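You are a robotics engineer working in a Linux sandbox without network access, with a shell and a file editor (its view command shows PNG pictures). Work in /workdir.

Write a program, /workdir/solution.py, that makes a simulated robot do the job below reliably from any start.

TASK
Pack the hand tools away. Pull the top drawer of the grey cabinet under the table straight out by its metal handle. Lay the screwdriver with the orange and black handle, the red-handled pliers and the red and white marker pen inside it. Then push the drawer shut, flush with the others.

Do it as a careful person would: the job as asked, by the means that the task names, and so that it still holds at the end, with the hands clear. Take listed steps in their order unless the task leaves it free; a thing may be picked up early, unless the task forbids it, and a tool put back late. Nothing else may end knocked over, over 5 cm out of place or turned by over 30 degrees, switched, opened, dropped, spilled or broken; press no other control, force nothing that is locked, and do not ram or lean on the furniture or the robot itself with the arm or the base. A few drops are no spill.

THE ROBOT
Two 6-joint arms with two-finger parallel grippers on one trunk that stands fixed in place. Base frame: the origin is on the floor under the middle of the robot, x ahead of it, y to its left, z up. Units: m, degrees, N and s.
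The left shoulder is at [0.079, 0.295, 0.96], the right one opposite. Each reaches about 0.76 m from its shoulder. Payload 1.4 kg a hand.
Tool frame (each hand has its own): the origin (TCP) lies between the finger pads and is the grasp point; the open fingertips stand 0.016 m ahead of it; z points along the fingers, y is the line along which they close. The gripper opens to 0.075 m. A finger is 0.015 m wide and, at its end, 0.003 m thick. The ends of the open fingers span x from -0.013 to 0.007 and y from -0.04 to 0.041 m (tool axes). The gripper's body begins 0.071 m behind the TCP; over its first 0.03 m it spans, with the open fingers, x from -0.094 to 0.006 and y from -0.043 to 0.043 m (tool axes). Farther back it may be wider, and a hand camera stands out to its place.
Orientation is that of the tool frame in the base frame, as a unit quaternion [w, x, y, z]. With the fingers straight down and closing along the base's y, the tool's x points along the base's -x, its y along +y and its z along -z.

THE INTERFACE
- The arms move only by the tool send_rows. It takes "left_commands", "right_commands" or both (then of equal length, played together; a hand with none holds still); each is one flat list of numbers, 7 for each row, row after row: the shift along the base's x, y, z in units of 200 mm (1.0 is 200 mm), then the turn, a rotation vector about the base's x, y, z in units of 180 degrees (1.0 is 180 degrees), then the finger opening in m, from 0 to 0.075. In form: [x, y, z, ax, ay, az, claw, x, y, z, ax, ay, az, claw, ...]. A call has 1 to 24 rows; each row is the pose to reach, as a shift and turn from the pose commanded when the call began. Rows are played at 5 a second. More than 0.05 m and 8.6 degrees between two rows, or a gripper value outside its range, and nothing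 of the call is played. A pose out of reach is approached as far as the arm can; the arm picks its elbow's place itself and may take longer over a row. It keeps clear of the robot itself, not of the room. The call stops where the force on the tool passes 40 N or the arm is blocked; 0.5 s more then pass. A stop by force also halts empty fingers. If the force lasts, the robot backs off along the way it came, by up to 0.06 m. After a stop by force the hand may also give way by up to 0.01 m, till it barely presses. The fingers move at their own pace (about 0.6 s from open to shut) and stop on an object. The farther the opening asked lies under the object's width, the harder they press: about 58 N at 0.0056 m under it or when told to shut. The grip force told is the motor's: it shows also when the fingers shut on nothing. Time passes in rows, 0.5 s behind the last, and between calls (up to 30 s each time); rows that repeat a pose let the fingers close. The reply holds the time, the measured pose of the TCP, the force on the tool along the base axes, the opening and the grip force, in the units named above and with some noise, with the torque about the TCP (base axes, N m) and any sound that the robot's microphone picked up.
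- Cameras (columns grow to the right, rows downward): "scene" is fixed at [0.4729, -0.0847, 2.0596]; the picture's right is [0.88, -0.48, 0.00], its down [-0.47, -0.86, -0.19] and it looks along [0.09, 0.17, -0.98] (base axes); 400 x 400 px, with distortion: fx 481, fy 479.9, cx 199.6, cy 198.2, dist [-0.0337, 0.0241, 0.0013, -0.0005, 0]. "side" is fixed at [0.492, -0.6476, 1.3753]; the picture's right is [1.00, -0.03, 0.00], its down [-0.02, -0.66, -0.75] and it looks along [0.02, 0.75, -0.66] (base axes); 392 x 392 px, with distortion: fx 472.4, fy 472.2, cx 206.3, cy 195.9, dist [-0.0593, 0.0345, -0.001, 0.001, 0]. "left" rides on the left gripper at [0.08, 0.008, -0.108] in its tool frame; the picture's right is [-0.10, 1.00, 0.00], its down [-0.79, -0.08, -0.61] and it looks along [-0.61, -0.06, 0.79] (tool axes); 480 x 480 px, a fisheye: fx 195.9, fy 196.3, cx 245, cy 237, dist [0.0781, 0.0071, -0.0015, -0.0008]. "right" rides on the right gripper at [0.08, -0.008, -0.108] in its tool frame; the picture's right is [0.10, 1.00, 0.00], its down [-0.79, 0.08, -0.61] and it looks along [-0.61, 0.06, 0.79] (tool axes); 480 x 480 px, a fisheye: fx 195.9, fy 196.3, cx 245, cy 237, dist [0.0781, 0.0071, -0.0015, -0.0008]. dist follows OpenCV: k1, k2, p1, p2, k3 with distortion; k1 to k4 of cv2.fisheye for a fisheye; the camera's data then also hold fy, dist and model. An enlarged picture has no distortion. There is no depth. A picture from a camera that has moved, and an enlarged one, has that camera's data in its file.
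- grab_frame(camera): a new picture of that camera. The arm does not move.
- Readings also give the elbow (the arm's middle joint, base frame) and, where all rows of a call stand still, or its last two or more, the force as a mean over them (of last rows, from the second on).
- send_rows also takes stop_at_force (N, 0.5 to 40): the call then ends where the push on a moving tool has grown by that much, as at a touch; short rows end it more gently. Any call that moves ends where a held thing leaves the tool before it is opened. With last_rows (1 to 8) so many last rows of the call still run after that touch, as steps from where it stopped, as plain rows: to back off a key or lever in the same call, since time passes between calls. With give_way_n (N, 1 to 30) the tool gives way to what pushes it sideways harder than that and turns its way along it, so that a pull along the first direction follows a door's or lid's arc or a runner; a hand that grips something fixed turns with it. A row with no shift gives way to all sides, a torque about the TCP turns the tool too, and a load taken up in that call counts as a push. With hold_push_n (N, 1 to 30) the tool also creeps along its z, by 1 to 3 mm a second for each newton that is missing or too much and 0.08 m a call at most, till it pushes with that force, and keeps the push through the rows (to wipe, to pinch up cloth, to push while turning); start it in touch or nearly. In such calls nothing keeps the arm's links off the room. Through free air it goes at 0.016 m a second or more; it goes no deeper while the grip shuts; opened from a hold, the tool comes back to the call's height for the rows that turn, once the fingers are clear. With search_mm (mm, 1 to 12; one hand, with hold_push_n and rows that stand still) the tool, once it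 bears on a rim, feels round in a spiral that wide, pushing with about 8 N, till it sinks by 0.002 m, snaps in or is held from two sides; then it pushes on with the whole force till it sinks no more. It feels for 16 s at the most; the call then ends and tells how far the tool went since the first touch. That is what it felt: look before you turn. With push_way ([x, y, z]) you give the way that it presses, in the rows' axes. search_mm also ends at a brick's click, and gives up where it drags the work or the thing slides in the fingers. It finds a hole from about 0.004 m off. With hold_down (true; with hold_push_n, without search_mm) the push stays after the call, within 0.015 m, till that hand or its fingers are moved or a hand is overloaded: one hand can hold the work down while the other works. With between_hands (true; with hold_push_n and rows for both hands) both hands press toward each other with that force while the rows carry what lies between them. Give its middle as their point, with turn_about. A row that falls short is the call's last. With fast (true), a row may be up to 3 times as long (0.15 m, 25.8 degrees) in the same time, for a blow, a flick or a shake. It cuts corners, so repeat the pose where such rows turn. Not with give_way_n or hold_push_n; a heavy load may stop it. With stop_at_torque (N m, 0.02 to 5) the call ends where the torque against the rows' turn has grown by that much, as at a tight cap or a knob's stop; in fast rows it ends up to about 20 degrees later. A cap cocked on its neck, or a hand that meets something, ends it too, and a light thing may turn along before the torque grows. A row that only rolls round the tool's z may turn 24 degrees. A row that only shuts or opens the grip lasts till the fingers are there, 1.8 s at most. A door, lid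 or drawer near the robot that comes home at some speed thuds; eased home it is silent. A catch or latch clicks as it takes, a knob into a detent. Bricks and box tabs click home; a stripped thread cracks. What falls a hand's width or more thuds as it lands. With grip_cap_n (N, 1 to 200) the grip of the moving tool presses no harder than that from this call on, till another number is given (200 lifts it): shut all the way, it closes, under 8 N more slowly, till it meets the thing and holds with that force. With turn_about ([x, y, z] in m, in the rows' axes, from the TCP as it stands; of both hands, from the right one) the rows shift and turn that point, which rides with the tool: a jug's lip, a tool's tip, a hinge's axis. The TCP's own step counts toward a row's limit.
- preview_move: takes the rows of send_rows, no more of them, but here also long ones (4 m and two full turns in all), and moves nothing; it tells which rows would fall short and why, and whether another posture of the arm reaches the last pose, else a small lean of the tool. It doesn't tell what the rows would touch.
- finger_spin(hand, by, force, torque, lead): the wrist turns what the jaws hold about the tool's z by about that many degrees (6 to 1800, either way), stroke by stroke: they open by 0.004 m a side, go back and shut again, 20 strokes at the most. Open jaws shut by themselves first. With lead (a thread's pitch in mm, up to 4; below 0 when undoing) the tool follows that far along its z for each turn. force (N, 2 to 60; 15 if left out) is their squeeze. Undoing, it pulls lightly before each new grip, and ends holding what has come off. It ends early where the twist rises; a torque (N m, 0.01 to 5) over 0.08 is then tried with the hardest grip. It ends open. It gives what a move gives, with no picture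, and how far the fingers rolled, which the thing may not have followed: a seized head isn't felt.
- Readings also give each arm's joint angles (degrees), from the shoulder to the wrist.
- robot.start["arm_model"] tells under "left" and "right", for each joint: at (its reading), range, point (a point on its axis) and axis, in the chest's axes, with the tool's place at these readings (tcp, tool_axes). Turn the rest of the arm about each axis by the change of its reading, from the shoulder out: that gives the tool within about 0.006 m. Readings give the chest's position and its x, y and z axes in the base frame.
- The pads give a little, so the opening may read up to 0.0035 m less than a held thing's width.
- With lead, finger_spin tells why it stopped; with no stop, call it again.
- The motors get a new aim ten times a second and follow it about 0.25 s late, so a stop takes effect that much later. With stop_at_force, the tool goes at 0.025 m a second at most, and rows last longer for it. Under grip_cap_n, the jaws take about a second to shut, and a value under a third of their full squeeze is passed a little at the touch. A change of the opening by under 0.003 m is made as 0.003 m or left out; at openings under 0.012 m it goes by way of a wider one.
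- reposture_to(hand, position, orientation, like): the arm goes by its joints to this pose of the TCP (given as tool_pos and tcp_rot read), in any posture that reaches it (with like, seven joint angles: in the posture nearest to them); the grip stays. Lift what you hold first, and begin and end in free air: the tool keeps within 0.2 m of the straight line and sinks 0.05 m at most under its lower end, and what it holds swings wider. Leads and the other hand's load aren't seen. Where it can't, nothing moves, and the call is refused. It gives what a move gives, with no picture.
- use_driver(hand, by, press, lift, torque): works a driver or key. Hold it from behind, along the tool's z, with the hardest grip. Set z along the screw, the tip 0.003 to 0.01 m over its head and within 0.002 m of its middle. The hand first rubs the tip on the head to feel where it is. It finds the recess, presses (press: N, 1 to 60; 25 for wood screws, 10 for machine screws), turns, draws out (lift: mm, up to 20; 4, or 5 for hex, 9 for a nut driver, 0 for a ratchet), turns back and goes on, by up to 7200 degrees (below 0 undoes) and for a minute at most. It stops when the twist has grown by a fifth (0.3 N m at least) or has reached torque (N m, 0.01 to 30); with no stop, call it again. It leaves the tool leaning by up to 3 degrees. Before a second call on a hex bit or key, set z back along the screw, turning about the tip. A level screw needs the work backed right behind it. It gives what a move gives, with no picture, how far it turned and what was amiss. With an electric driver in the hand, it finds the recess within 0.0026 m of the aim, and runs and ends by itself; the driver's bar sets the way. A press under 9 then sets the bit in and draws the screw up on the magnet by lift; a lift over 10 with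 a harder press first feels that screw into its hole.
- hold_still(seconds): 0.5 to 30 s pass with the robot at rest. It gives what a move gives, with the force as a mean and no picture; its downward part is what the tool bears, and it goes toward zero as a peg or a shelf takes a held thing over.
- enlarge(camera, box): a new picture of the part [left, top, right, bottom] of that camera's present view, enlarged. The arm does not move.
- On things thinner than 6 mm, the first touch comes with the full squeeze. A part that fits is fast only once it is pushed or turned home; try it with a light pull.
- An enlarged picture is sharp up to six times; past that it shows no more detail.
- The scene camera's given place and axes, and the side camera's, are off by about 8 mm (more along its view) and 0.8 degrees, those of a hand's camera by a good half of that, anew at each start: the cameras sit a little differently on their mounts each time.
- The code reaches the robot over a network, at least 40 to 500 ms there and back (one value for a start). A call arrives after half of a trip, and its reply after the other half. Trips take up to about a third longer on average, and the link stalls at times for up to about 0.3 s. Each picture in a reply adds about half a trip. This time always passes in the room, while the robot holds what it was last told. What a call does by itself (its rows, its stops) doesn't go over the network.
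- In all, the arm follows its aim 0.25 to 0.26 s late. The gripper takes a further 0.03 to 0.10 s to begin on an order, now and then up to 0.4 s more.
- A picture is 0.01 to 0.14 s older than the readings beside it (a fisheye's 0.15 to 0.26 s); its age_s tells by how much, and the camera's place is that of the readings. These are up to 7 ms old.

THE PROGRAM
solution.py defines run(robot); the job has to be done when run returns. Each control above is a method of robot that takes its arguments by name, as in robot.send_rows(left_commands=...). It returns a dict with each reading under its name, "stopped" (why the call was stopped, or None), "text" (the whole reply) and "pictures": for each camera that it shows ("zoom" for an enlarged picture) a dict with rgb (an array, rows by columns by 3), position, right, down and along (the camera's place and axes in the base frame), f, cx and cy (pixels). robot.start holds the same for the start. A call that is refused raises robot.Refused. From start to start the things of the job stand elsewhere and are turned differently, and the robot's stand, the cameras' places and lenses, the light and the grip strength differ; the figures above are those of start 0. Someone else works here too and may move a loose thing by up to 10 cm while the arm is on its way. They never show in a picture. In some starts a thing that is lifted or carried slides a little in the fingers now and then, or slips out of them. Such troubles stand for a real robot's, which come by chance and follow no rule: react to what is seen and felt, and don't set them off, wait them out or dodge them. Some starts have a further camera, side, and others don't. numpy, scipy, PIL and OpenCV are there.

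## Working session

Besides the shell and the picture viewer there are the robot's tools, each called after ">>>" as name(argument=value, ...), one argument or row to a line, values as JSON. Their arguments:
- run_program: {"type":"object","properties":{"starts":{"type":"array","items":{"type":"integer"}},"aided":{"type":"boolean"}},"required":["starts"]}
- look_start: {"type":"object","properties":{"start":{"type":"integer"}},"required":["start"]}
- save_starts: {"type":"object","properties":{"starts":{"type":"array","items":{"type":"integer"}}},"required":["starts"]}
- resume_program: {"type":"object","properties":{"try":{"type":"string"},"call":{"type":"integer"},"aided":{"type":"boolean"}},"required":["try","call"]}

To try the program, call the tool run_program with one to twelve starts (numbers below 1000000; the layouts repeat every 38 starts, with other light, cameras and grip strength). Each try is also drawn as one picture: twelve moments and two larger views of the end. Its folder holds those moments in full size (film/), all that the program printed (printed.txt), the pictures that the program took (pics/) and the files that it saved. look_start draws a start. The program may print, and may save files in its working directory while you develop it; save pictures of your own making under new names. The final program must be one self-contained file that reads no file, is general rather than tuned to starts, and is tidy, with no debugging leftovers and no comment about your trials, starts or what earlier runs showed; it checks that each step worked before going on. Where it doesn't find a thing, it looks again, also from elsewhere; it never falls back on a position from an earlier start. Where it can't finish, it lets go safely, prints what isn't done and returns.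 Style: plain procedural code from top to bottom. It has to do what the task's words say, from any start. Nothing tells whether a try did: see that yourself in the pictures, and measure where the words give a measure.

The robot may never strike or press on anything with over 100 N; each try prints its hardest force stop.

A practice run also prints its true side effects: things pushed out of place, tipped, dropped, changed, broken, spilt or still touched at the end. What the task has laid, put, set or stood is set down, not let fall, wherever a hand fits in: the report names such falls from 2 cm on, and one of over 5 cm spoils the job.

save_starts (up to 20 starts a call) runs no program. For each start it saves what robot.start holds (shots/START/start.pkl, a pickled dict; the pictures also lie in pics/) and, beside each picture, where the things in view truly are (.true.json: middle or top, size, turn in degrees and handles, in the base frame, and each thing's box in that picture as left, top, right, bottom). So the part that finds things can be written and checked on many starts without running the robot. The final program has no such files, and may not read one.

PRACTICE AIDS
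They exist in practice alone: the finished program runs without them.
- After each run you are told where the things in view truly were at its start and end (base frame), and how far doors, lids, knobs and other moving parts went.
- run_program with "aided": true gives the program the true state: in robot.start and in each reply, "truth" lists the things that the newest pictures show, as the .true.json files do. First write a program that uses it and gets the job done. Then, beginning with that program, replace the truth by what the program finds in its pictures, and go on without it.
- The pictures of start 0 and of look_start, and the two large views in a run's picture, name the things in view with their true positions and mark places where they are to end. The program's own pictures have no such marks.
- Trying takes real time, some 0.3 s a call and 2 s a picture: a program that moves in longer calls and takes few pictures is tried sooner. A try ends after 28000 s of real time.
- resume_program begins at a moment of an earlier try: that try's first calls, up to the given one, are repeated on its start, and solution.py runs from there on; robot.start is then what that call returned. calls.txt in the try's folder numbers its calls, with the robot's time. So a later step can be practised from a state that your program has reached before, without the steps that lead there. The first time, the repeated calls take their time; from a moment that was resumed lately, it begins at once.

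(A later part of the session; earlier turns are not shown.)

```bash
cd /workdir; cat > lg.sh <<'E'
#!/bin/bash
# lg.sh run start.. : short log
r=$1; shift
for s in "$@"; do echo "== $s"; grep -v '^      \.\|find_mount\|find_table_edge\|pack_tool\|^  \|Traceback\|^cpu' runs/${r}_start$s/log.txt | sed 's/find_tool/ft/;s/plan_transfer  ->/plan/;s/0\.760,//;s/0\.516,//;s/screwdriver/scr/;s/lay_down  \([a-z]*\) \[.*\] ->/lay \1/;s/find_cabinet  -> (<[^>]*>/cab (/;s/0\././g' | cut -c1-200; done
E
chmod +x lg.sh; ./lg.sh 009 0 3 4 26
```

```text
== 0
## moved 1 slot car chassis [8. 7. .] .0
## moved 1 slot car chassis [7. 7. .] .0
## moved 2 slot car chassis [-15. -14.   .] .0
## moved 2 slot car chassis [8. 7. .] .0
## moved 2 slot car chassis [7. 7. .] .0
## moved 3 slot car chassis [-15. -14.   .] .0
## moved 3 slot car chassis [8. 7. .] .0
## moved 3 slot car chassis [7. 7. .] .0
## moved 4 slot car chassis [-15. -14.   .] .0
## moved 4 slot car chassis [8. 7. .] .0
## moved 4 slot car chassis [7. 7. .] .0
## moved 5 slot car chassis [-15. -14.   .] .0
## moved 5 slot car chassis [8. 7. .] .0
## moved 5 slot car chassis [7. 7. .] .0
## moved 6 slot car chassis [-15. -14.   .] .0
## moved 6 slot car chassis [8. 7. .] .0
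## moved 6 slot car chassis [7. 7. .] .0
6 cab ( .667) ERR<-.001,-.006,-.001,-0>
## moved 7 slot car chassis [-15. -14.   .] .0
## moved 7 slot car chassis [8. 7. .] .0
## moved 7 slot car chassis [7. 7. .] .0
## moved 8 slot car chassis [-15. -14.   .] .0
## moved 8 slot car chassis [8. 7. .] .0
## moved 8 slot car chassis [7. 7. .] .0
## moved 9 slot car chassis [-15. -14.   .] .0
## moved 9 slot car chassis [8. 7. .] .0
## moved 9 slot car chassis [7. 7. .] .0
9 cab ( .821) ERR<-.001,-.010,.002,-0>
## moved 10 slot car chassis [-15. -14.   .] .0
## moved 10 slot car chassis [8. 7. .] .0
## moved 10 slot car chassis [7. 7. .] .0
## moved 11 slot car chassis [-15. -14.   .] .0
## moved 11 slot car chassis [8. 7. .] .0
## moved 11 slot car chassis [7. 7. .] .0
12 grip_handle  -> None 
14 slide_drawer  .320 .012 -> None .289
## moved 15 slot car chassis [-15. -14.   .] .0
## moved 15 slot car chassis [8. 7. .] .0
## moved 15 slot car chassis [7. 7. .] .0
## moved 16 slot car chassis [-15. -14.   .] .0
## moved 16 slot car chassis [8. 7. .] .0
## moved 16 slot car chassis [7. 7. .] .0
## moved 17 slot car chassis [-15. -14.   .] .0
## moved 17 slot car chassis [8. 7. .] .0
## moved 17 slot car chassis [7. 7. .] .0
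## moved 18 slot car chassis [-15. -14.   .] .0
## moved 18 slot car chassis [8. 7. .] .0
## moved 18 slot car chassis [7. 7. .] .0
18 ft scr -> (<.535,.292,22> .712) ERR<.011,-.006,-.015,1>
18 plan [left 0 0 5 10 .5/1.0 goal<.060,-.040,180>] 
21 ft scr -> (<.522,.295,19> .790) ERR<.000,.001,-.015,-2>
21 plan [left 0 0 5 10 .5/1.0 goal<.060,-.040,180>] 
24 ft scr -> (<.523,.294,19> .781) ERR<.001,.000,-.015,-2>
34 feel_down left -> -.000 
35 pick_up  -> True 
48 feel_down left -> -.001 
54 lay scr True TRUE<.054,-.062,.531,-175> tilt 0 drawer .2848
## moved 55 slot car chassis [-15. -14.   .] .0
## moved 55 slot car chassis [8. 7. .] .0
## moved 55 slot car chassis [7. 7. .] .0
## moved 56 slot car chassis [-15. -14.   .] .0
## moved 56 slot car chassis [8. 7. .] .0
## moved 56 slot car chassis [7. 7. .] .0
## moved 57 slot car chassis [-15. -14.   .] .0
## moved 57 slot car chassis [8. 7. .] .0
## moved 57 slot car chassis [7. 7. .] .0
57 ft pliers -> (<.731,.529,-85> .823) ERR<-.004,.025,-.008,0>
57 plan None 
## moved 58 slot car chassis [-15. -14.   .] .0
## moved 58 slot car chassis [8. 7. .] .0
## moved 58 slot car chassis [7. 7. .] .0
58 ft pliers -> (<.731,.529,-85> .822) ERR<-.004,.025,-.008,0>
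58 plan None 
## moved 59 slot car chassis [-15. -14.   .] .0
## moved 59 slot car chassis [8. 7. .] .0
## moved 59 slot car chassis [7. 7. .] .0
59 ft pliers -> (<.731,.529,-85> .821) ERR<-.004,.025,-.008,0>
59 plan None 
## moved 60 slot car chassis [-15. -14.   .] .0
## moved 60 slot car chassis [8. 7. .] .0
## moved 60 slot car chassis [7. 7. .] .0
60 ft pliers -> (<.731,.529,-85> .823) ERR<-.004,.025,-.008,0>
60 plan None 
## moved 61 slot car chassis [-15. -14.   .] .0
## moved 61 slot car chassis [8. 7. .] .0
## moved 61 slot car chassis [7. 7. .] .0
61 ft pliers -> (<.731,.529,-85> .824) ERR<-.004,.025,-.008,0>
61 plan None 
## moved 62 slot car chassis [-15. -14.   .] .0
## moved 62 slot car chassis [8. 7. .] .0
## moved 62 slot car chassis [7. 7. .] .0
62 ft pliers -> (<.731,.529,-85> .825) ERR<-.004,.025,-.008,0>
62 plan None 
## moved 63 slot car chassis [-15. -14.   .] .0
## moved 63 slot car chassis [8. 7. .] .0
## moved 63 slot car chassis [7. 7. .] .0
63 ft marker -> (<.757,.088,-5> .853) ERR<.019,.004,-.009,-1>
63 plan [left 0 0 -10 45 4.2/4.8 goal<.020,.040,150>] 
67 ft marker -> (<.752,.084,-5> .771) ERR<.014,.000,-.009,-1>
67 plan [left 0 0 -5 45 3.9/4.7 goal<.020,.040,150>] 
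70 ft marker -> (<.773,.078,-5> .723) ERR<.036,-.005,-.009,-1>
79 feel_down left -> .006 
80 pick_up  -> True 
93 feel_down left -> .002 
99 lay marker True TRUE<.025,.030,.523,145> tilt 54 drawer .2838
## moved 100 slot car chassis [-15. -14.   .] .0
## moved 100 slot car chassis [8. 7. .] .0
## moved 100 slot car chassis [7. 7. .] .0
## moved 101 slot car chassis [-15. -14.   .] .0
## moved 101 slot car chassis [8. 7. .] .0
## moved 101 slot car chassis [7. 7. .] .0
## moved 102 slot car chassis [-15. -14.   .] .0
## moved 102 slot car chassis [8. 7. .] .0
## moved 102 slot car chassis [7. 7. .] .0
## moved 103 slot car chassis [-15. -14.   .] .0
## moved 103 slot car chassis [8. 7. .] .0
## moved 103 slot car chassis [7. 7. .] .0
## moved 104 slot car chassis [-15. -14.   .] .0
## moved 104 slot car chassis [8. 7. .] .0
## moved 104 slot car chassis [7. 7. .] .0
105 grip_handle  -> None 
106 slide_drawer  .020 .012 -> None .024
!! 107  {'heard': 'click'}
107 slide_drawer  -.018 .003 -> None -.009
108 slide_drawer  -.013 .012 -> None -.010
## moved 109 slot car chassis [-15. -14.   .] .0
## moved 109 slot car chassis [8. 7. .] .0
## moved 109 slot car chassis [7. 7. .] .0
## moved 110 slot car chassis [-15. -14.   .] .0
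## moved 110 slot car chassis [8. 7. .] .0
## moved 110 slot car chassis [7. 7. .] .0
## moved 111 slot car chassis [-15. -14.   .] .0
## moved 111 slot car chassis [8. 7. .] .0
## moved 111 slot car chassis [7. 7. .] .0
## moved 112 slot car chassis [-15. -14.   .] .0
## moved 112 slot car chassis [8. 7. .] .0
## moved 112 slot car chassis [7. 7. .] .0
== 3
6 cab ( .647) ERR<-.002,-.002,.004,-1>
9 cab ( .782) ERR<.002,-.007,.006,-1>
12 grip_handle  -> None 
14 slide_drawer  .320 .012 -> None .288
18 ft scr -> (<.397,.362,-34> .712) ERR<.003,-.000,-.015,1>
18 plan [left 0 0 5 10 .9/1.3 goal<.060,-.040,180>] 
21 ft scr -> (<.401,.370,-36> .816) ERR<.001,.008,-.015,-1>
21 plan [left 0 0 5 10 .9/1.3 goal<.060,-.040,180>] 
## moved 22 cross scr [ -9. -61.   .] -2.0
## moved 23 cross scr [  1. -1.   .] -3.0
24 ft scr -> (<.397,.310,-31> .482) ERR<-.004,.020,-.015,9>
26 ft scr -> (<.390,.291,-39> .730) ERR<.004,-.000,-.015,1>
26 plan [left 0 0 5 10 .9/1.3 goal<.060,-.040,180>] 
29 ft scr -> (<.395,.294,-41> .823) ERR<.005,.006,-.015,-1>
29 plan [left 0 0 5 10 .9/1.3 goal<.060,-.040,180>] 
32 ft scr -> (<.391,.294,-41> .829) ERR<.002,.003,-.015,-1>
41 feel_down left -> .002 
42 pick_up  -> True 
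55 feel_down left -> -.004 
61 lay scr True TRUE<.054,-.053,.531,175> tilt 22 drawer .2902
64 ft pliers -> (<.768,.476,-48> .871) ERR<.007,.012,-.008,1>
64 plan None 
65 ft pliers -> (<.768,.477,-48> .871) ERR<.007,.012,-.008,1>
65 plan None 
66 ft pliers -> (<.768,.476,-48> .870) ERR<.007,.012,-.008,1>
66 plan None 
67 ft pliers -> (<.768,.476,-48> .871) ERR<.007,.012,-.008,1>
67 plan None 
68 ft pliers -> (<.768,.476,-49> .871) ERR<.007,.012,-.008,0>
68 plan None 
69 ft pliers -> (<.768,.477,-48> .871) ERR<.007,.012,-.008,1>
69 plan None 
70 ft marker -> (<.616,.143,-14> .844) ERR<.010,-.002,-.009,-0>
70 plan [left 0 3 0 25 1.2/1.6 goal<.040,.010,165>] 
74 ft marker -> (<.627,.140,-14> .837) ERR<.021,-.002,-.009,-0>
74 plan [left 0 3 0 25 1.3/1.7 goal<.040,.010,165>] 
77 ft marker -> (<.632,.137,-14> .758) ERR<.027,-.003,-.009,-0>
86 feel_down left -> .005 
87 pick_up  -> True 
100 feel_down left -> -.002 
## moved 103 marker pen [-5.  7.  1.] 1.0
106 lay marker True TRUE<.048,-.017,.526,165> tilt 64 drawer .2902
## moved 107 motor armature [-169.  123.   -3.] -125.0
## moved 107 motor armature [ 169. -123.    3.] 125.0
## moved 108 motor armature [-169.  123.   -3.] -125.0
## moved 108 slot car chassis [8. 7. .] .0
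## moved 109 slot car chassis [-8. -7.  .] .0
## moved 109 slot car chassis [8. 7. .] .0
## moved 110 slot car chassis [-8. -7.  .] .0
## moved 110 slot car chassis [8. 7. .] .0
## moved 111 slot car chassis [-8. -7.  .] .0
## moved 111 slot car chassis [8. 7. .] .0
## moved 112 slot car chassis [-8. -7.  .] .0
## moved 112 slot car chassis [8. 7. .] .0
## moved 113 slot car chassis [-8. -7.  .] .0
## moved 113 slot car chassis [8. 7. .] .0
114 grip_handle  -> None 
115 slide_drawer  .020 .012 -> None .023
!! 116  {'heard': 'click'}
116 slide_drawer  -.017 .003 -> None -.015
117 slide_drawer  -.019 .012 -> None -.016
## moved 120 slot car chassis [8. 7. .] .0
## moved 120 motor armature [ 169. -123.    3.] 125.0
## moved 121 motor armature [-169.  123.   -3.] -125.0
## moved 121 slot car chassis [-8. -7.  .] .0
## moved 121 slot car chassis [8. 7. .] .0
## moved 121 motor armature [ 169. -123.    3.] 125.0
== 4
## moved 1 motor magnet [ 8. -3.  .] 9.0
## moved 1 motor armature [-2. -6. -9.] -13.0
## moved 1 motor armature [ 8. -3.  .] -3.0
## moved 1 motor armature [ 4. 1.  4.] 94.0
## moved 2 motor magnet [-8.  3.  .] -9.0
## moved 2 motor magnet [ 8. -3.  .] 9.0
## moved 2 motor armature [-1.  -1.   5.] -51.0
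## moved 2 motor armature [-2. -6. -9.] -13.0
## moved 2 motor armature [ 8. -3.  .] -3.0
## moved 2 motor armature [ 4. 1.  4.] 94.0
## moved 3 motor magnet [-8.  3.  .] -9.0
## moved 3 motor magnet [ 8. -3.  .] 9.0
## moved 3 motor armature [-1.  -1.   5.] -51.0
## moved 3 motor armature [-2. -6. -9.] -13.0
## moved 3 motor armature [ 8. -3.  .] -3.0
## moved 3 motor armature [ 4. 1.  4.] 94.0
## moved 4 motor magnet [-8.  3.  .] -9.0
## moved 4 motor magnet [ 8. -3.  .] 9.0
## moved 4 motor armature [-1.  -1.   5.] -51.0
## moved 4 motor armature [-2. -6. -9.] -13.0
## moved 4 motor armature [ 8. -3.  .] -3.0
## moved 4 motor armature [ 4. 1.  4.] 94.0
## moved 5 motor magnet [-8.  3.  .] -9.0
## moved 5 motor magnet [ 8. -3.  .] 9.0
## moved 5 motor armature [-1.  -1.   5.] -51.0
## moved 5 motor armature [-2. -6. -9.] -13.0
## moved 5 motor armature [ 8. -3.  .] -3.0
## moved 5 motor armature [ 4. 1.  4.] 94.0
## moved 6 motor magnet [-8.  3.  .] -9.0
## moved 6 motor magnet [ 8. -3.  .] 9.0
## moved 6 motor armature [-1.  -1.   5.] -51.0
## moved 6 motor armature [-2. -6. -9.] -13.0
## moved 6 motor armature [ 8. -3.  .] -3.0
## moved 6 motor armature [ 4. 1.  4.] 94.0
6 cab ( .801) ERR<-.000,-.006,-.005,1>
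## moved 7 motor magnet [-8.  3.  .] -9.0
## moved 7 motor magnet [ 8. -3.  .] 9.0
## moved 7 motor armature [-1.  -1.   5.] -51.0
## moved 7 motor armature [-2. -6. -9.] -13.0
## moved 7 motor armature [ 8. -3.  .] -3.0
## moved 8 motor magnet [-8.  3.  .] -9.0
## moved 8 motor magnet [ 8. -3.  .] 9.0
## moved 8 motor armature [-6.  9.  9.] 43.0
## moved 8 motor armature [-2. -6. -9.] -13.0
## moved 8 motor armature [ 8. -3.  .] -3.0
## moved 9 motor magnet [-8.  3.  .] -9.0
## moved 9 motor magnet [ 8. -3.  .] 9.0
## moved 9 motor armature [-6.  9.  9.] 43.0
## moved 9 motor armature [-2. -6. -9.] -13.0
## moved 9 motor armature [ 8. -3.  .] -3.0
9 cab ( .840) ERR<-.003,-.005,-.007,1>
## moved 10 motor magnet [-8.  3.  .] -9.0
## moved 10 motor magnet [ 8. -3.  .] 9.0
## moved 10 motor armature [-6.  9.  9.] 43.0
## moved 10 motor armature [-2. -6. -9.] -13.0
## moved 10 motor armature [ 8. -3.  .] -3.0
## moved 11 motor magnet [-8.  3.  .] -9.0
## moved 11 motor magnet [ 8. -3.  .] 9.0
## moved 11 motor armature [-6.  9.  9.] 43.0
## moved 11 motor armature [-2. -6. -9.] -13.0
## moved 11 motor armature [ 8. -3.  .] -3.0
12 grip_handle  -> None 
14 slide_drawer  .320 .012 -> None .287
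## moved 15 motor magnet [-8.  3.  .] -9.0
## moved 15 motor magnet [ 8. -3.  .] 9.0
## moved 15 motor armature [-1.  -1.   5.] -51.0
## moved 15 motor armature [-2. -6. -9.] -13.0
## moved 15 motor armature [ 8. -3.  .] -3.0
## moved 15 motor armature [ 4. 1.  4.] 94.0
## moved 16 top drawer [-1. -1.   .] 0
## moved 16 motor magnet [-8.  3.  .] -9.0
## moved 16 motor magnet [ 8. -3.  .] 9.0
## moved 16 motor armature [-1.  -1.   5.] -51.0
## moved 16 motor armature [-2. -6. -9.] -13.0
## moved 16 motor armature [ 8. -3.  .] -3.0
## moved 16 motor armature [ 4. 1.  4.] 94.0
## moved 17 motor magnet [-8.  3.  .] -9.0
## moved 17 motor magnet [ 8. -3.  .] 9.0
## moved 17 motor armature [-1.  -1.   5.] -51.0
## moved 17 motor armature [-2. -6. -9.] -13.0
## moved 17 motor armature [ 8. -3.  .] -3.0
## moved 17 motor armature [ 4. 1.  4.] 94.0
## moved 18 motor magnet [-8.  3.  .] -9.0
## moved 18 motor magnet [ 8. -3.  .] 9.0
## moved 18 motor armature [-1.  -1.   5.] -51.0
## moved 18 motor armature [-2. -6. -9.] -13.0
## moved 18 motor armature [ 8. -3.  .] -3.0
## moved 18 motor armature [ 4. 1.  4.] 94.0
18 ft scr -> (<.320,.290,108> .757) ERR<-.007,.005,-.015,2>
18 plan [left 180 0 5 15 .3/1.1 goal<.060,-.040,-165>] 
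22 ft scr -> (<.339,.287,100> .669) ERR<-.015,-.013,-.015,-6>
22 plan [left 180 0 5 15 .3/1.2 goal<.060,-.040,-165>] 
25 ft scr -> (<.338,.289,101> .571) ERR<-.013,-.012,-.015,-5>
35 feel_down left -> -.004 
36 pick_up  -> True 
46 feel_down left -> .010 
52 lay scr True TRUE<.038,-.064,.531,-166> tilt 0 drawer .2954
55 ft pliers -> (<.683,.468,123> .833) ERR<.004,.020,-.008,0>
55 plan [left 0 5 -25 5 3.6/4.6 goal<.080,.040,180>] 
58 ft pliers -> (<.695,.468,115> .865) ERR<-.003,.010,-.008,-8>
58 plan [left 0 5 -25 -5 3.6/5.7 goal<.120,.050,180>] 
61 ft pliers -> (<.695,.471,115> .857) ERR<-.000,.008,-.008,-8>
70 feel_down left -> .004 
71 pick_up  -> True 
80 feel_down left -> .016 
## moved 83 hex key [-16.  18.   .] -5.0
86 lay pliers True TRUE<.099,.058,.524,-163> tilt 2 drawer .2954
## moved 87 motor armature [ 165. -133.   -1.] 31.0
89 ft marker -> (<.712,.040,-119> .802) ERR<-.003,-.006,-.009,2>
89 plan [right 180 7 -25 45 5.1/6.1 goal<.020,-.010,30>] 
92 ft marker -> (<.716,.034,-118> .850) ERR<.000,.001,-.009,3>
92 plan [right 180 8 -25 45 5.7/7.2 goal<.020,-.010,30>] 
95 ft marker -> (<.716,.032,-118> .784) ERR<.003,.002,-.009,3>
104 feel_down right -> .003 
105 pick_up  -> False 
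108 ft marker -> (<.429,-.031,-110> .568) ERR<.210,-.449,-.143,109>
108 plan [right 180 5 0 35 .7/1.2 goal<.040,.010,-0>] 
## moved 109 marker pen [ -26.   48. -893.] -8.0
!! 109  {'heard': 'thud, thud'}
111 ft marker -> (<.477,-.141,168> .321) ERR<.104,-.362,.750,35>
113 ft marker -> (<.429,-.030,-109> .567) ERR<.218,-.403,.750,118>
113 plan [right 180 5 0 35 .7/1.2 goal<.040,.010,-0>] 
116 ft marker -> (<.478,-.141,169> .314) ERR<.103,-.363,.750,36>
118 ft marker -> (<.428,-.031,-109> .564) ERR<.218,-.402,.750,118>
118 plan [right 180 5 0 35 .7/1.2 goal<.040,.010,-0>] 
121 ft marker -> (<.477,-.142,168> .320) ERR<.103,-.362,.750,35>
123 ft marker -> (<.428,-.029,-109> .567) ERR<.219,-.403,.750,118>
123 plan [right 180 5 0 35 .7/1.2 goal<.040,.010,-0>] 
126 ft marker -> (<.477,-.139,169> .310) ERR<.105,-.364,.750,36>
128 ft marker -> (<.429,-.030,-110> .566) ERR<.218,-.402,.750,117>
128 plan [right 180 5 0 35 .7/1.2 goal<.040,.010,-0>] 
131 ft marker -> (<.473,-.141,167> .319) ERR<.107,-.360,.750,34>
## moved 133 top drawer [35. 35.  .] 0
## moved 133 cross scr [35. 35.  .] .0
## moved 133 pliers [35. 35.  .] .0
## moved 133 hex key [35. 36.  .] .0
## moved 139 top drawer [-27. -27.   .] 0
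## moved 139 cross scr [-27. -27.   .] .0
## moved 139 pliers [-27. -27.   .] .0
## moved 139 hex key [-27. -27.   .] .0
## moved 141 top drawer [26. 26.  .] 0
## moved 141 cross scr [26. 25.  .] .0
## moved 141 pliers [26. 26.  .] .0
## moved 141 hex key [26. 26.  .] .0
## moved 147 top drawer [-26. -26.   .] 0
## moved 147 cross scr [-26. -26.   .] .0
## moved 147 pliers [-25. -26.   .] .0
## moved 147 hex key [-26. -26.   .] .0
## moved 149 top drawer [25. 25.  .] 0
## moved 149 cross scr [25. 25.  .] .0
## moved 149 pliers [24. 25.  .] .0
## moved 149 hex key [25. 25.  .] .0
!! 153 stopped in row 2 (right hand): the force on the tool passed its limit at 40 N (the readings are from after the stop); the commanded pose is now the measured one {'stops so far': '1, the hardest
!! 154  {'stops so far': '1, the hardest at 40 N'}
!! 155 stopped in row 4 (right hand): the force on the tool passed its limit at 40 N (the readings are from after the stop); the commanded pose is now the measured one {'stops so far': '2, the hardest
RuntimeError: the drawer's handle could not be gripped

== 26
## moved 1 motor magnet [5. 6. 7.] -8.0
## moved 1 motor magnet [  3. -11.  -7.] 43.0
## moved 1 motor magnet [4. 9. 7.] 47.0
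## moved 1 motor armature [-2. -5. -9.] -13.0
## moved 1 motor armature [ 8. -3.  .] -3.0
## moved 1 motor armature [ 4. 1.  4.] 94.0
## moved 2 motor magnet [-12.  -4.  -7.] -1.0
## moved 2 motor magnet [5. 6. 7.] -8.0
## moved 2 motor magnet [  3. -11.  -7.] 43.0
## moved 2 motor magnet [4. 9. 7.] 47.0
## moved 2 motor armature [-1.  -2.   5.] -51.0
## moved 2 motor armature [-2. -5. -9.] -13.0
## moved 2 motor armature [ 8. -3.  .] -3.0
## moved 2 motor armature [ 4. 1.  4.] 94.0
## moved 3 motor magnet [-12.  -4.  -7.] -1.0
## moved 3 motor magnet [5. 6. 7.] -8.0
## moved 3 motor magnet [  3. -11.  -7.] 43.0
## moved 3 motor magnet [4. 9. 7.] 47.0
## moved 3 motor armature [-1.  -2.   5.] -51.0
## moved 3 motor armature [-2. -5. -9.] -13.0
## moved 3 motor armature [ 8. -3.  .] -3.0
## moved 3 motor armature [ 4. 1.  4.] 94.0
## moved 4 motor magnet [-12.  -4.  -7.] -1.0
## moved 4 motor magnet [5. 6. 7.] -8.0
## moved 4 motor magnet [  3. -11.  -7.] 43.0
## moved 4 motor magnet [4. 9. 7.] 47.0
## moved 4 motor armature [-1.  -2.   5.] -51.0
## moved 4 motor armature [-2. -5. -9.] -13.0
## moved 4 motor armature [ 8. -3.  .] -3.0
## moved 4 motor armature [ 4. 1.  4.] 94.0
## moved 5 motor magnet [-12.  -4.  -7.] -1.0
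## moved 5 motor magnet [5. 6. 7.] -8.0
## moved 5 motor magnet [  3. -11.  -7.] 43.0
## moved 5 motor magnet [4. 9. 7.] 47.0
## moved 5 motor armature [-1.  -2.   5.] -51.0
## moved 5 motor armature [-2. -5. -9.] -13.0
## moved 5 motor armature [ 8. -3.  .] -3.0
## moved 5 motor armature [ 4. 1.  4.] 94.0
## moved 6 motor magnet [-12.  -4.  -7.] -1.0
## moved 6 motor magnet [5. 6. 7.] -8.0
## moved 6 motor magnet [  3. -11.  -7.] 43.0
## moved 6 motor magnet [4. 9. 7.] 47.0
## moved 6 motor armature [-1.  -2.   5.] -51.0
## moved 6 motor armature [-2. -5. -9.] -13.0
## moved 6 motor armature [ 8. -3.  .] -3.0
## moved 6 motor armature [ 4. 1.  4.] 94.0
6 cab ( .840) ERR<-.002,-.004,.004,-1>
## moved 7 motor magnet [-12.  -4.  -7.] -1.0
## moved 7 motor magnet [5. 6. 7.] -8.0
## moved 7 motor magnet [  3. -11.  -7.] 43.0
## moved 7 motor magnet [4. 9. 7.] 47.0
## moved 7 motor armature [-1.  -2.   5.] -51.0
## moved 7 motor armature [-2. -5. -9.] -13.0
## moved 7 motor armature [ 8. -3.  .] -3.0
## moved 7 motor armature [ 4. 1.  4.] 94.0
## moved 8 motor magnet [-12.  -4.  -7.] -1.0
## moved 8 motor magnet [5. 6. 7.] -8.0
## moved 8 motor magnet [  3. -11.  -7.] 43.0
## moved 8 motor magnet [4. 9. 7.] 47.0
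## moved 8 motor armature [-1.  -2.   5.] -51.0
## moved 8 motor armature [-2. -5. -9.] -13.0
## moved 8 motor armature [ 8. -3.  .] -3.0
## moved 8 motor armature [ 4. 1.  4.] 94.0
## moved 9 motor magnet [-12.  -4.  -7.] -1.0
## moved 9 motor magnet [5. 6. 7.] -8.0
## moved 9 motor magnet [  3. -11.  -7.] 43.0
## moved 9 motor magnet [4. 9. 7.] 47.0
## moved 9 motor armature [-1.  -2.   5.] -51.0
## moved 9 motor armature [-2. -5. -9.] -13.0
## moved 9 motor armature [ 8. -3.  .] -3.0
## moved 9 motor armature [ 4. 1.  4.] 94.0
9 cab ( .846) ERR<.001,-.007,.007,-1>
## moved 10 motor magnet [-12.  -4.  -7.] -1.0
## moved 10 motor magnet [5. 6. 7.] -8.0
## moved 10 motor magnet [  3. -11.  -7.] 43.0
## moved 10 motor magnet [4. 9. 7.] 47.0
## moved 10 motor armature [-1.  -2.   5.] -51.0
## moved 10 motor armature [-2. -5. -9.] -13.0
## moved 10 motor armature [ 8. -3.  .] -3.0
## moved 10 motor armature [ 4. 1.  4.] 94.0
## moved 11 motor magnet [-12.  -4.  -7.] -1.0
## moved 11 motor magnet [5. 6. 7.] -8.0
## moved 11 motor magnet [  3. -11.  -7.] 43.0
## moved 11 motor magnet [4. 9. 7.] 47.0
## moved 11 motor armature [-1.  -2.   5.] -51.0
## moved 11 motor armature [-2. -5. -9.] -13.0
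## moved 11 motor armature [ 8. -3.  .] -3.0
## moved 11 motor armature [ 4. 1.  4.] 94.0
12 grip_handle  -> None 
14 slide_drawer  .320 .012 -> None .301
## moved 15 motor magnet [-12.  -4.  -7.] -1.0
## moved 15 motor magnet [5. 6. 7.] -8.0
## moved 15 motor magnet [  3. -11.  -7.] 43.0
## moved 15 motor magnet [4. 9. 7.] 47.0
## moved 15 motor armature [-1.  -2.   5.] -51.0
## moved 15 motor armature [-2. -5. -9.] -13.0
## moved 15 motor armature [ 8. -3.  .] -3.0
## moved 15 motor armature [ 4. 1.  4.] 94.0
## moved 16 motor magnet [-12.  -4.  -7.] -1.0
## moved 16 motor magnet [5. 6. 7.] -8.0
## moved 16 motor magnet [  3. -11.  -7.] 43.0
## moved 16 motor magnet [4. 9. 7.] 47.0
## moved 16 motor armature [-1.  -2.   5.] -51.0
## moved 16 motor armature [-2. -5. -9.] -13.0
## moved 16 motor armature [ 8. -3.  .] -3.0
## moved 16 motor armature [ 4. 1.  4.] 94.0
## moved 17 motor magnet [-12.  -4.  -7.] -1.0
## moved 17 motor magnet [5. 6. 7.] -8.0
## moved 17 motor magnet [  3. -11.  -7.] 43.0
## moved 17 motor magnet [4. 9. 7.] 47.0
## moved 17 motor armature [-1.  -2.   5.] -51.0
## moved 17 motor armature [-2. -5. -9.] -13.0
## moved 17 motor armature [ 8. -3.  .] -3.0
## moved 17 motor armature [ 4. 1.  4.] 94.0
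## moved 18 motor magnet [-12.  -4.  -7.] -1.0
## moved 18 motor magnet [5. 6. 7.] -8.0
## moved 18 motor magnet [  3. -11.  -7.] 43.0
## moved 18 motor magnet [4. 9. 7.] 47.0
## moved 18 motor armature [-1.  -2.   5.] -51.0
## moved 18 motor armature [-2. -5. -9.] -13.0
## moved 18 motor armature [ 8. -3.  .] -3.0
## moved 18 motor armature [ 4. 1.  4.] 94.0
18 ft scr -> (<.467,.227,-168> .706) ERR<.003,.006,-.015,-1>
18 plan [left 180 0 5 15 1.1/1.8 goal<.060,-.040,-165>] 
## moved 19 motor armature [ 165. -134.   -1.] 31.0
21 ft scr -> (<.474,.240,-170> .758) ERR<-.007,-.005,-.015,-3>
21 plan [left 180 0 5 15 1.1/1.8 goal<.060,-.040,-165>] 
## moved 22 cross scr [-42. -41.   .] 1.0
## moved 23 cross scr [-9. -9.  .] .0
24 ft scr -> (<.419,.193,-170> .734) ERR<-.003,-.010,-.015,-4>
24 plan [left 180 0 5 15 1.1/1.8 goal<.060,-.040,-165>] 
27 ft scr -> (<.424,.189,-170> .774) ERR<-.007,-.005,-.015,-4>
27 plan [left 180 0 5 15 1.1/1.8 goal<.060,-.040,-165>] 
30 ft scr -> (<.423,.189,-169> .740) ERR<-.006,-.004,-.015,-3>
40 feel_down left -> -.000 
41 pick_up  -> True 
55 feel_down left -> -.006 
61 lay scr True TRUE<.044,-.058,.531,-167> tilt 0 drawer .2979
64 ft pliers -> (<.746,.435,-41> .842) ERR<-.000,-.002,-.008,-0>
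64 plan None 
65 ft pliers -> (<.746,.435,-41> .844) ERR<-.000,-.002,-.008,-0>
65 plan None 
66 ft pliers -> (<.746,.435,-41> .841) ERR<-.001,-.002,-.008,-0>
66 plan None 
67 ft pliers -> (<.747,.435,-41> .842) ERR<-.000,-.002,-.008,-0>
67 plan None 
68 ft pliers -> (<.746,.435,-41> .843) ERR<-.000,-.002,-.008,-0>
68 plan None 
69 ft pliers -> (<.747,.435,-41> .844) ERR<-.000,-.002,-.008,-0>
69 plan None 
70 ft marker -> (<.686,.015,-72> .884) ERR<.004,-.008,-.009,-1>
70 plan None 
71 ft marker -> (<.686,.015,-72> .886) ERR<.004,-.008,-.009,-1>
71 plan None 
72 ft marker -> (<.685,.015,-72> .884) ERR<.004,-.009,-.009,-1>
72 plan None 
73 ft marker -> (<.686,.015,-72> .886) ERR<.004,-.008,-.009,-1>
73 plan None 
74 ft marker -> (<.685,.015,-72> .882) ERR<.004,-.009,-.009,-1>
74 plan None 
75 ft marker -> (<.685,.015,-72> .884) ERR<.004,-.008,-.009,-1>
75 plan None 
!! 77 stopped in row 4 (right hand): the force on the tool passed its limit at 40 N (the readings are from after the stop); the commanded pose is now the measured one {'stops so far': '1, the hardest 
!! 78  {'stops so far': '1, the hardest at 40 N'}
!! 79  {'stops so far': '1, the hardest at 40 N'}
!! 80  {'stops so far': '1, the hardest at 40 N'}
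!! 81  {'stops so far': '1, the hardest at 40 N'}
81 grip_handle  -> None 
!! 82  {'stops so far': '1, the hardest at 40 N'}
82 slide_drawer  .020 .012 -> None .019
!! 83  {'heard': 'click', 'stops so far': '1, the hardest at 40 N'}
83 slide_drawer  -.017 .003 -> None -.008
!! 84  {'stops so far': '1, the hardest at 40 N'}
84 slide_drawer  -.012 .012 -> None -.008
!! 85  {'stops so far': '1, the hardest at 40 N'}
!! 86  {'stops so far': '1, the hardest at 40 N'}
!! 87  {'stops so far': '1, the hardest at 40 N'}
!! 88  {'stops so far': '1, the hardest at 40 N'}
```

```bash
cd /workdir && ls && wc -l src/*.py && cat build.sh lg.sh && cat src/a_head.py
```

```text
__pycache__
build.sh
cam.py
exp
grid.py
ik.py
kin.py
lg.sh
mock.py
mont.py
ov.py
pics
pk.py
runs
shots
sol_dev.py
solution.py
src
start0
summ.py
t1.py
t10.py
t11.py
t12.py
t13.py
t14.py
t15.py
t16.py
t2.py
t3.py
t4.py
t5.py
t6.py
t7.py
t8.py
t9.py
v
   86 src/a_head.py
  137 src/b_see.py
   70 src/b_see2.py
  103 src/c_arm.py
   81 src/d_plan.py
  153 src/e_move.py
  230 src/f_job.py
   78 src/z_dev.py
  938 total
#!/bin/bash
cd /workdir; cat src/[a-y]*.py > sol_dev.py
if [ "$1" = final ]; then cp sol_dev.py solution.py; else cat sol_dev.py src/z_dev.py > solution.py; fi
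python3 -m py_compile solution.py
#!/bin/bash
# lg.sh run start.. : short log
r=$1; shift
for s in "$@"; do echo "== $s"; grep -v '^      \.\|find_mount\|find_table_edge\|pack_tool\|^  \|Traceback\|^cpu' runs/${r}_start$s/log.txt | sed 's/find_tool/ft/;s/plan_transfer  ->/plan/;s/0\.760,//;s/0\.516,//;s/screwdriver/scr/;s/lay_down  \([a-z]*\) \[.*\] ->/lay \1/;s/find_cabinet  -> (<[^>]*>/cab (/;s/0\././g' | cut -c1-200; done
"""Packs the screwdriver, the pliers and the marker pen into the cabinet's top drawer.

Lengths are in metres and angles in degrees. A tool's place is (x, y, yaw) of its middle. The
cabinet's frame has its origin on the floor under the shut top handle; its axes point out along
the runners, across the front, and up.
"""
from types import SimpleNamespace

import cv2
import numpy as np
from scipy import ndimage
from scipy.optimize import least_squares
from scipy.spatial import cKDTree
from scipy.spatial.transform import Rotation

UP = np.array([0.0, 0.0, 1.0])
SIDE = {"left": 1, "right": -1}

# Furniture.
TABLE_Z = 0.76
TABLE_LIP = 0.013        # the table's edge overhangs the shut handle by this
HANDLE_Z = 0.552
HANDLE_OUT = 0.042       # from a drawer's front to the middle of its bar
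FRONT_THICK = 0.018
FRONT_HALF = 0.117
FRONT_TOP_Z = 0.598
DRAWER_PITCH = 0.096
DRAWER_HALF = 0.10
DRAWER_DEEP = 0.342
DRAWER_FLOOR_Z = 0.516
DRAWER_WALL_Z = 0.586

# Tools, drawn from above as strokes (x0, y0, x1, y1, half width, colour); x runs along the tool.
RED, ORANGE, WHITE = (165, 45, 45), (210, 115, 62), (205, 195, 185)
BLACK, STEEL = (58, 52, 48), (135, 127, 118)
WOOD, DRAWER_GREY = (160, 128, 88), (48, 45, 41)
STROKES = {
    "screwdriver": [(-0.100, 0, -0.080, 0, 0.015, ORANGE), (-0.080, 0, -0.045, 0, 0.016, BLACK),
                    (-0.045, 0, -0.021, 0, 0.014, BLACK), (-0.021, 0, 0.002, 0, 0.012, ORANGE),
                    (0.002, 0, 0.101, 0, 0.003, STEEL)],
    "pliers": [(-0.086, 0.020, -0.025, 0.020, 0.007, RED), (-0.026, 0.020, 0.017, 0.014, 0.007, RED),
               (-0.086, -0.020, -0.025, -0.020, 0.007, RED), (-0.026, -0.020, 0.017, -0.014, 0.007, RED),
               (0.025, 0, 0.066, 0, 0.012, STEEL), (0.066, 0, 0.086, 0, 0.009, STEEL)],
    "marker": [(-0.0675, 0, -0.059, 0, 0.009, RED), (-0.059, 0, 0.018, 0, 0.009, WHITE),
               (0.018, 0, 0.0675, 0, 0.009, RED)],
}
HALF_HEIGHT = {"screwdriver": 0.016, "pliers": 0.008, "marker": 0.009}
ANCHOR = {"screwdriver": (-0.01, 0), "pliers": (-0.03, 0.02), "marker": (0.04, 0)}    # a red or orange spot

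# Where a tool may be gripped: (x, y, width, finger opening, cost).
GRIP_SPOTS = {
    "screwdriver": [(-0.05, 0, 0.031, 0.07, 0.0), (-0.035, 0, 0.028, 0.07, 0.1), (-0.065, 0, 0.031, 0.07, 0.2)],
    "pliers": [(-0.005, 0, 0.048, 0.075, 0.0), (-0.03, 0, 0.054, 0.075, 0.5)]
    + [(x, side * y, 0.015, 0.04, cost) for side in (-1, 1)
       for x, y, cost in ((-0.015, 0.0185, 1.0), (-0.04, 0.02, 1.3), (-0.065, 0.02, 2.0))],
    "marker": [(x, 0, 0.018, 0.055, (x / 0.04) ** 2) for x in np.linspace(-0.054, 0.054, 9)],
}
LANES = {"screwdriver": 0.045, "pliers": 0.04, "marker": 0.0}    # wished distance from the drawer's middle
RELAY_COST = 3.0
LET_GO = 0.012           # the fingers open by this much to let go

# An arm's joints are its swing, shoulder and elbow, and its wrist's pitch, yaw and roll.
ARM_BASE = np.array([0.06, 0.3, 0.96])
SHOULDER_OUT, UPPER_ARM, ELBOW_OFFSET, FOREARM, WRIST = 0.02, 0.264, 0.06, 0.245, 0.074
WRIST_TO_TCP = np.array([0.044, 0.0, 0.1663])
LONGEST_CHORD = 0.509    # from shoulder to wrist, with the elbow still bent
LOWEST = np.array([-140, -60, 2, -86, -86, -116])
HIGHEST = np.array([140, 116, 172, 86, 86, 116])
PARKED = {"left": (80, 15, 90, 75, 0, 0), "right": (-40, 15, 90, 75, 0, 0)}
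FINGERS_DOWN = np.diag([-1.0, 1.0, -1.0, 1.0])
FINGERTIP = 0.016

# A hand's shape, as balls (x, y, z, radius) in its tool frame; a finger's y counts from its pad.
FINGER_BALLS = np.array([(0, 0.004, -0.003, 0.006), (-0.022, 0.006, -0.018, 0.008), (-0.003, 0.009, -0.025, 0.009),
                         (-0.006, 0.014, -0.052, 0.014), (-0.048, 0.009, -0.042, 0.01), (-0.086, 0.004, -0.054, 0.009)])
BODY_BALLS = np.array([(x, y, -0.076, 0.015) for x in (-0.083, -0.005) for y in (-0.032, 0.032)]
                      + [(-0.044, 0, -0.11, 0.03), (-0.044, 0, -0.166, 0.035), (0.04, 0, -0.11, 0.01),
                         (0.08, 0, -0.11, 0.016)])
ROBOT_BOXES = np.array([[(-0.1, -0.445, 0.775), (0.18, 0.445, 0.895)], [(-0.1, -0.1, 0.0), (0.1, 0.1, 0.8)]])
FINGER_OUTLINE = np.array([(0.006, 0.0192, -0.04), (0.006, 0.0074, -0.012), (0.006, 0.0024, 0.016),
                           (0.006, 0.0007, 0.016), (-0.007, 0.0007, 0.016), (-0.0336, 0.0007, -0.02)])
FINGER_ROOT = np.array([(0.006, 0.029, -0.055), (-0.03, 0.029, -0.07), (-0.094, 0, -0.05)])

SLOW, STEADY, BRISK = 0.012, 0.02, 0.032    # metres to a row
CARRY_HEIGHT = 0.06
HIGH_LOOK, LOW_LOOK = 0.13, 0.05
```

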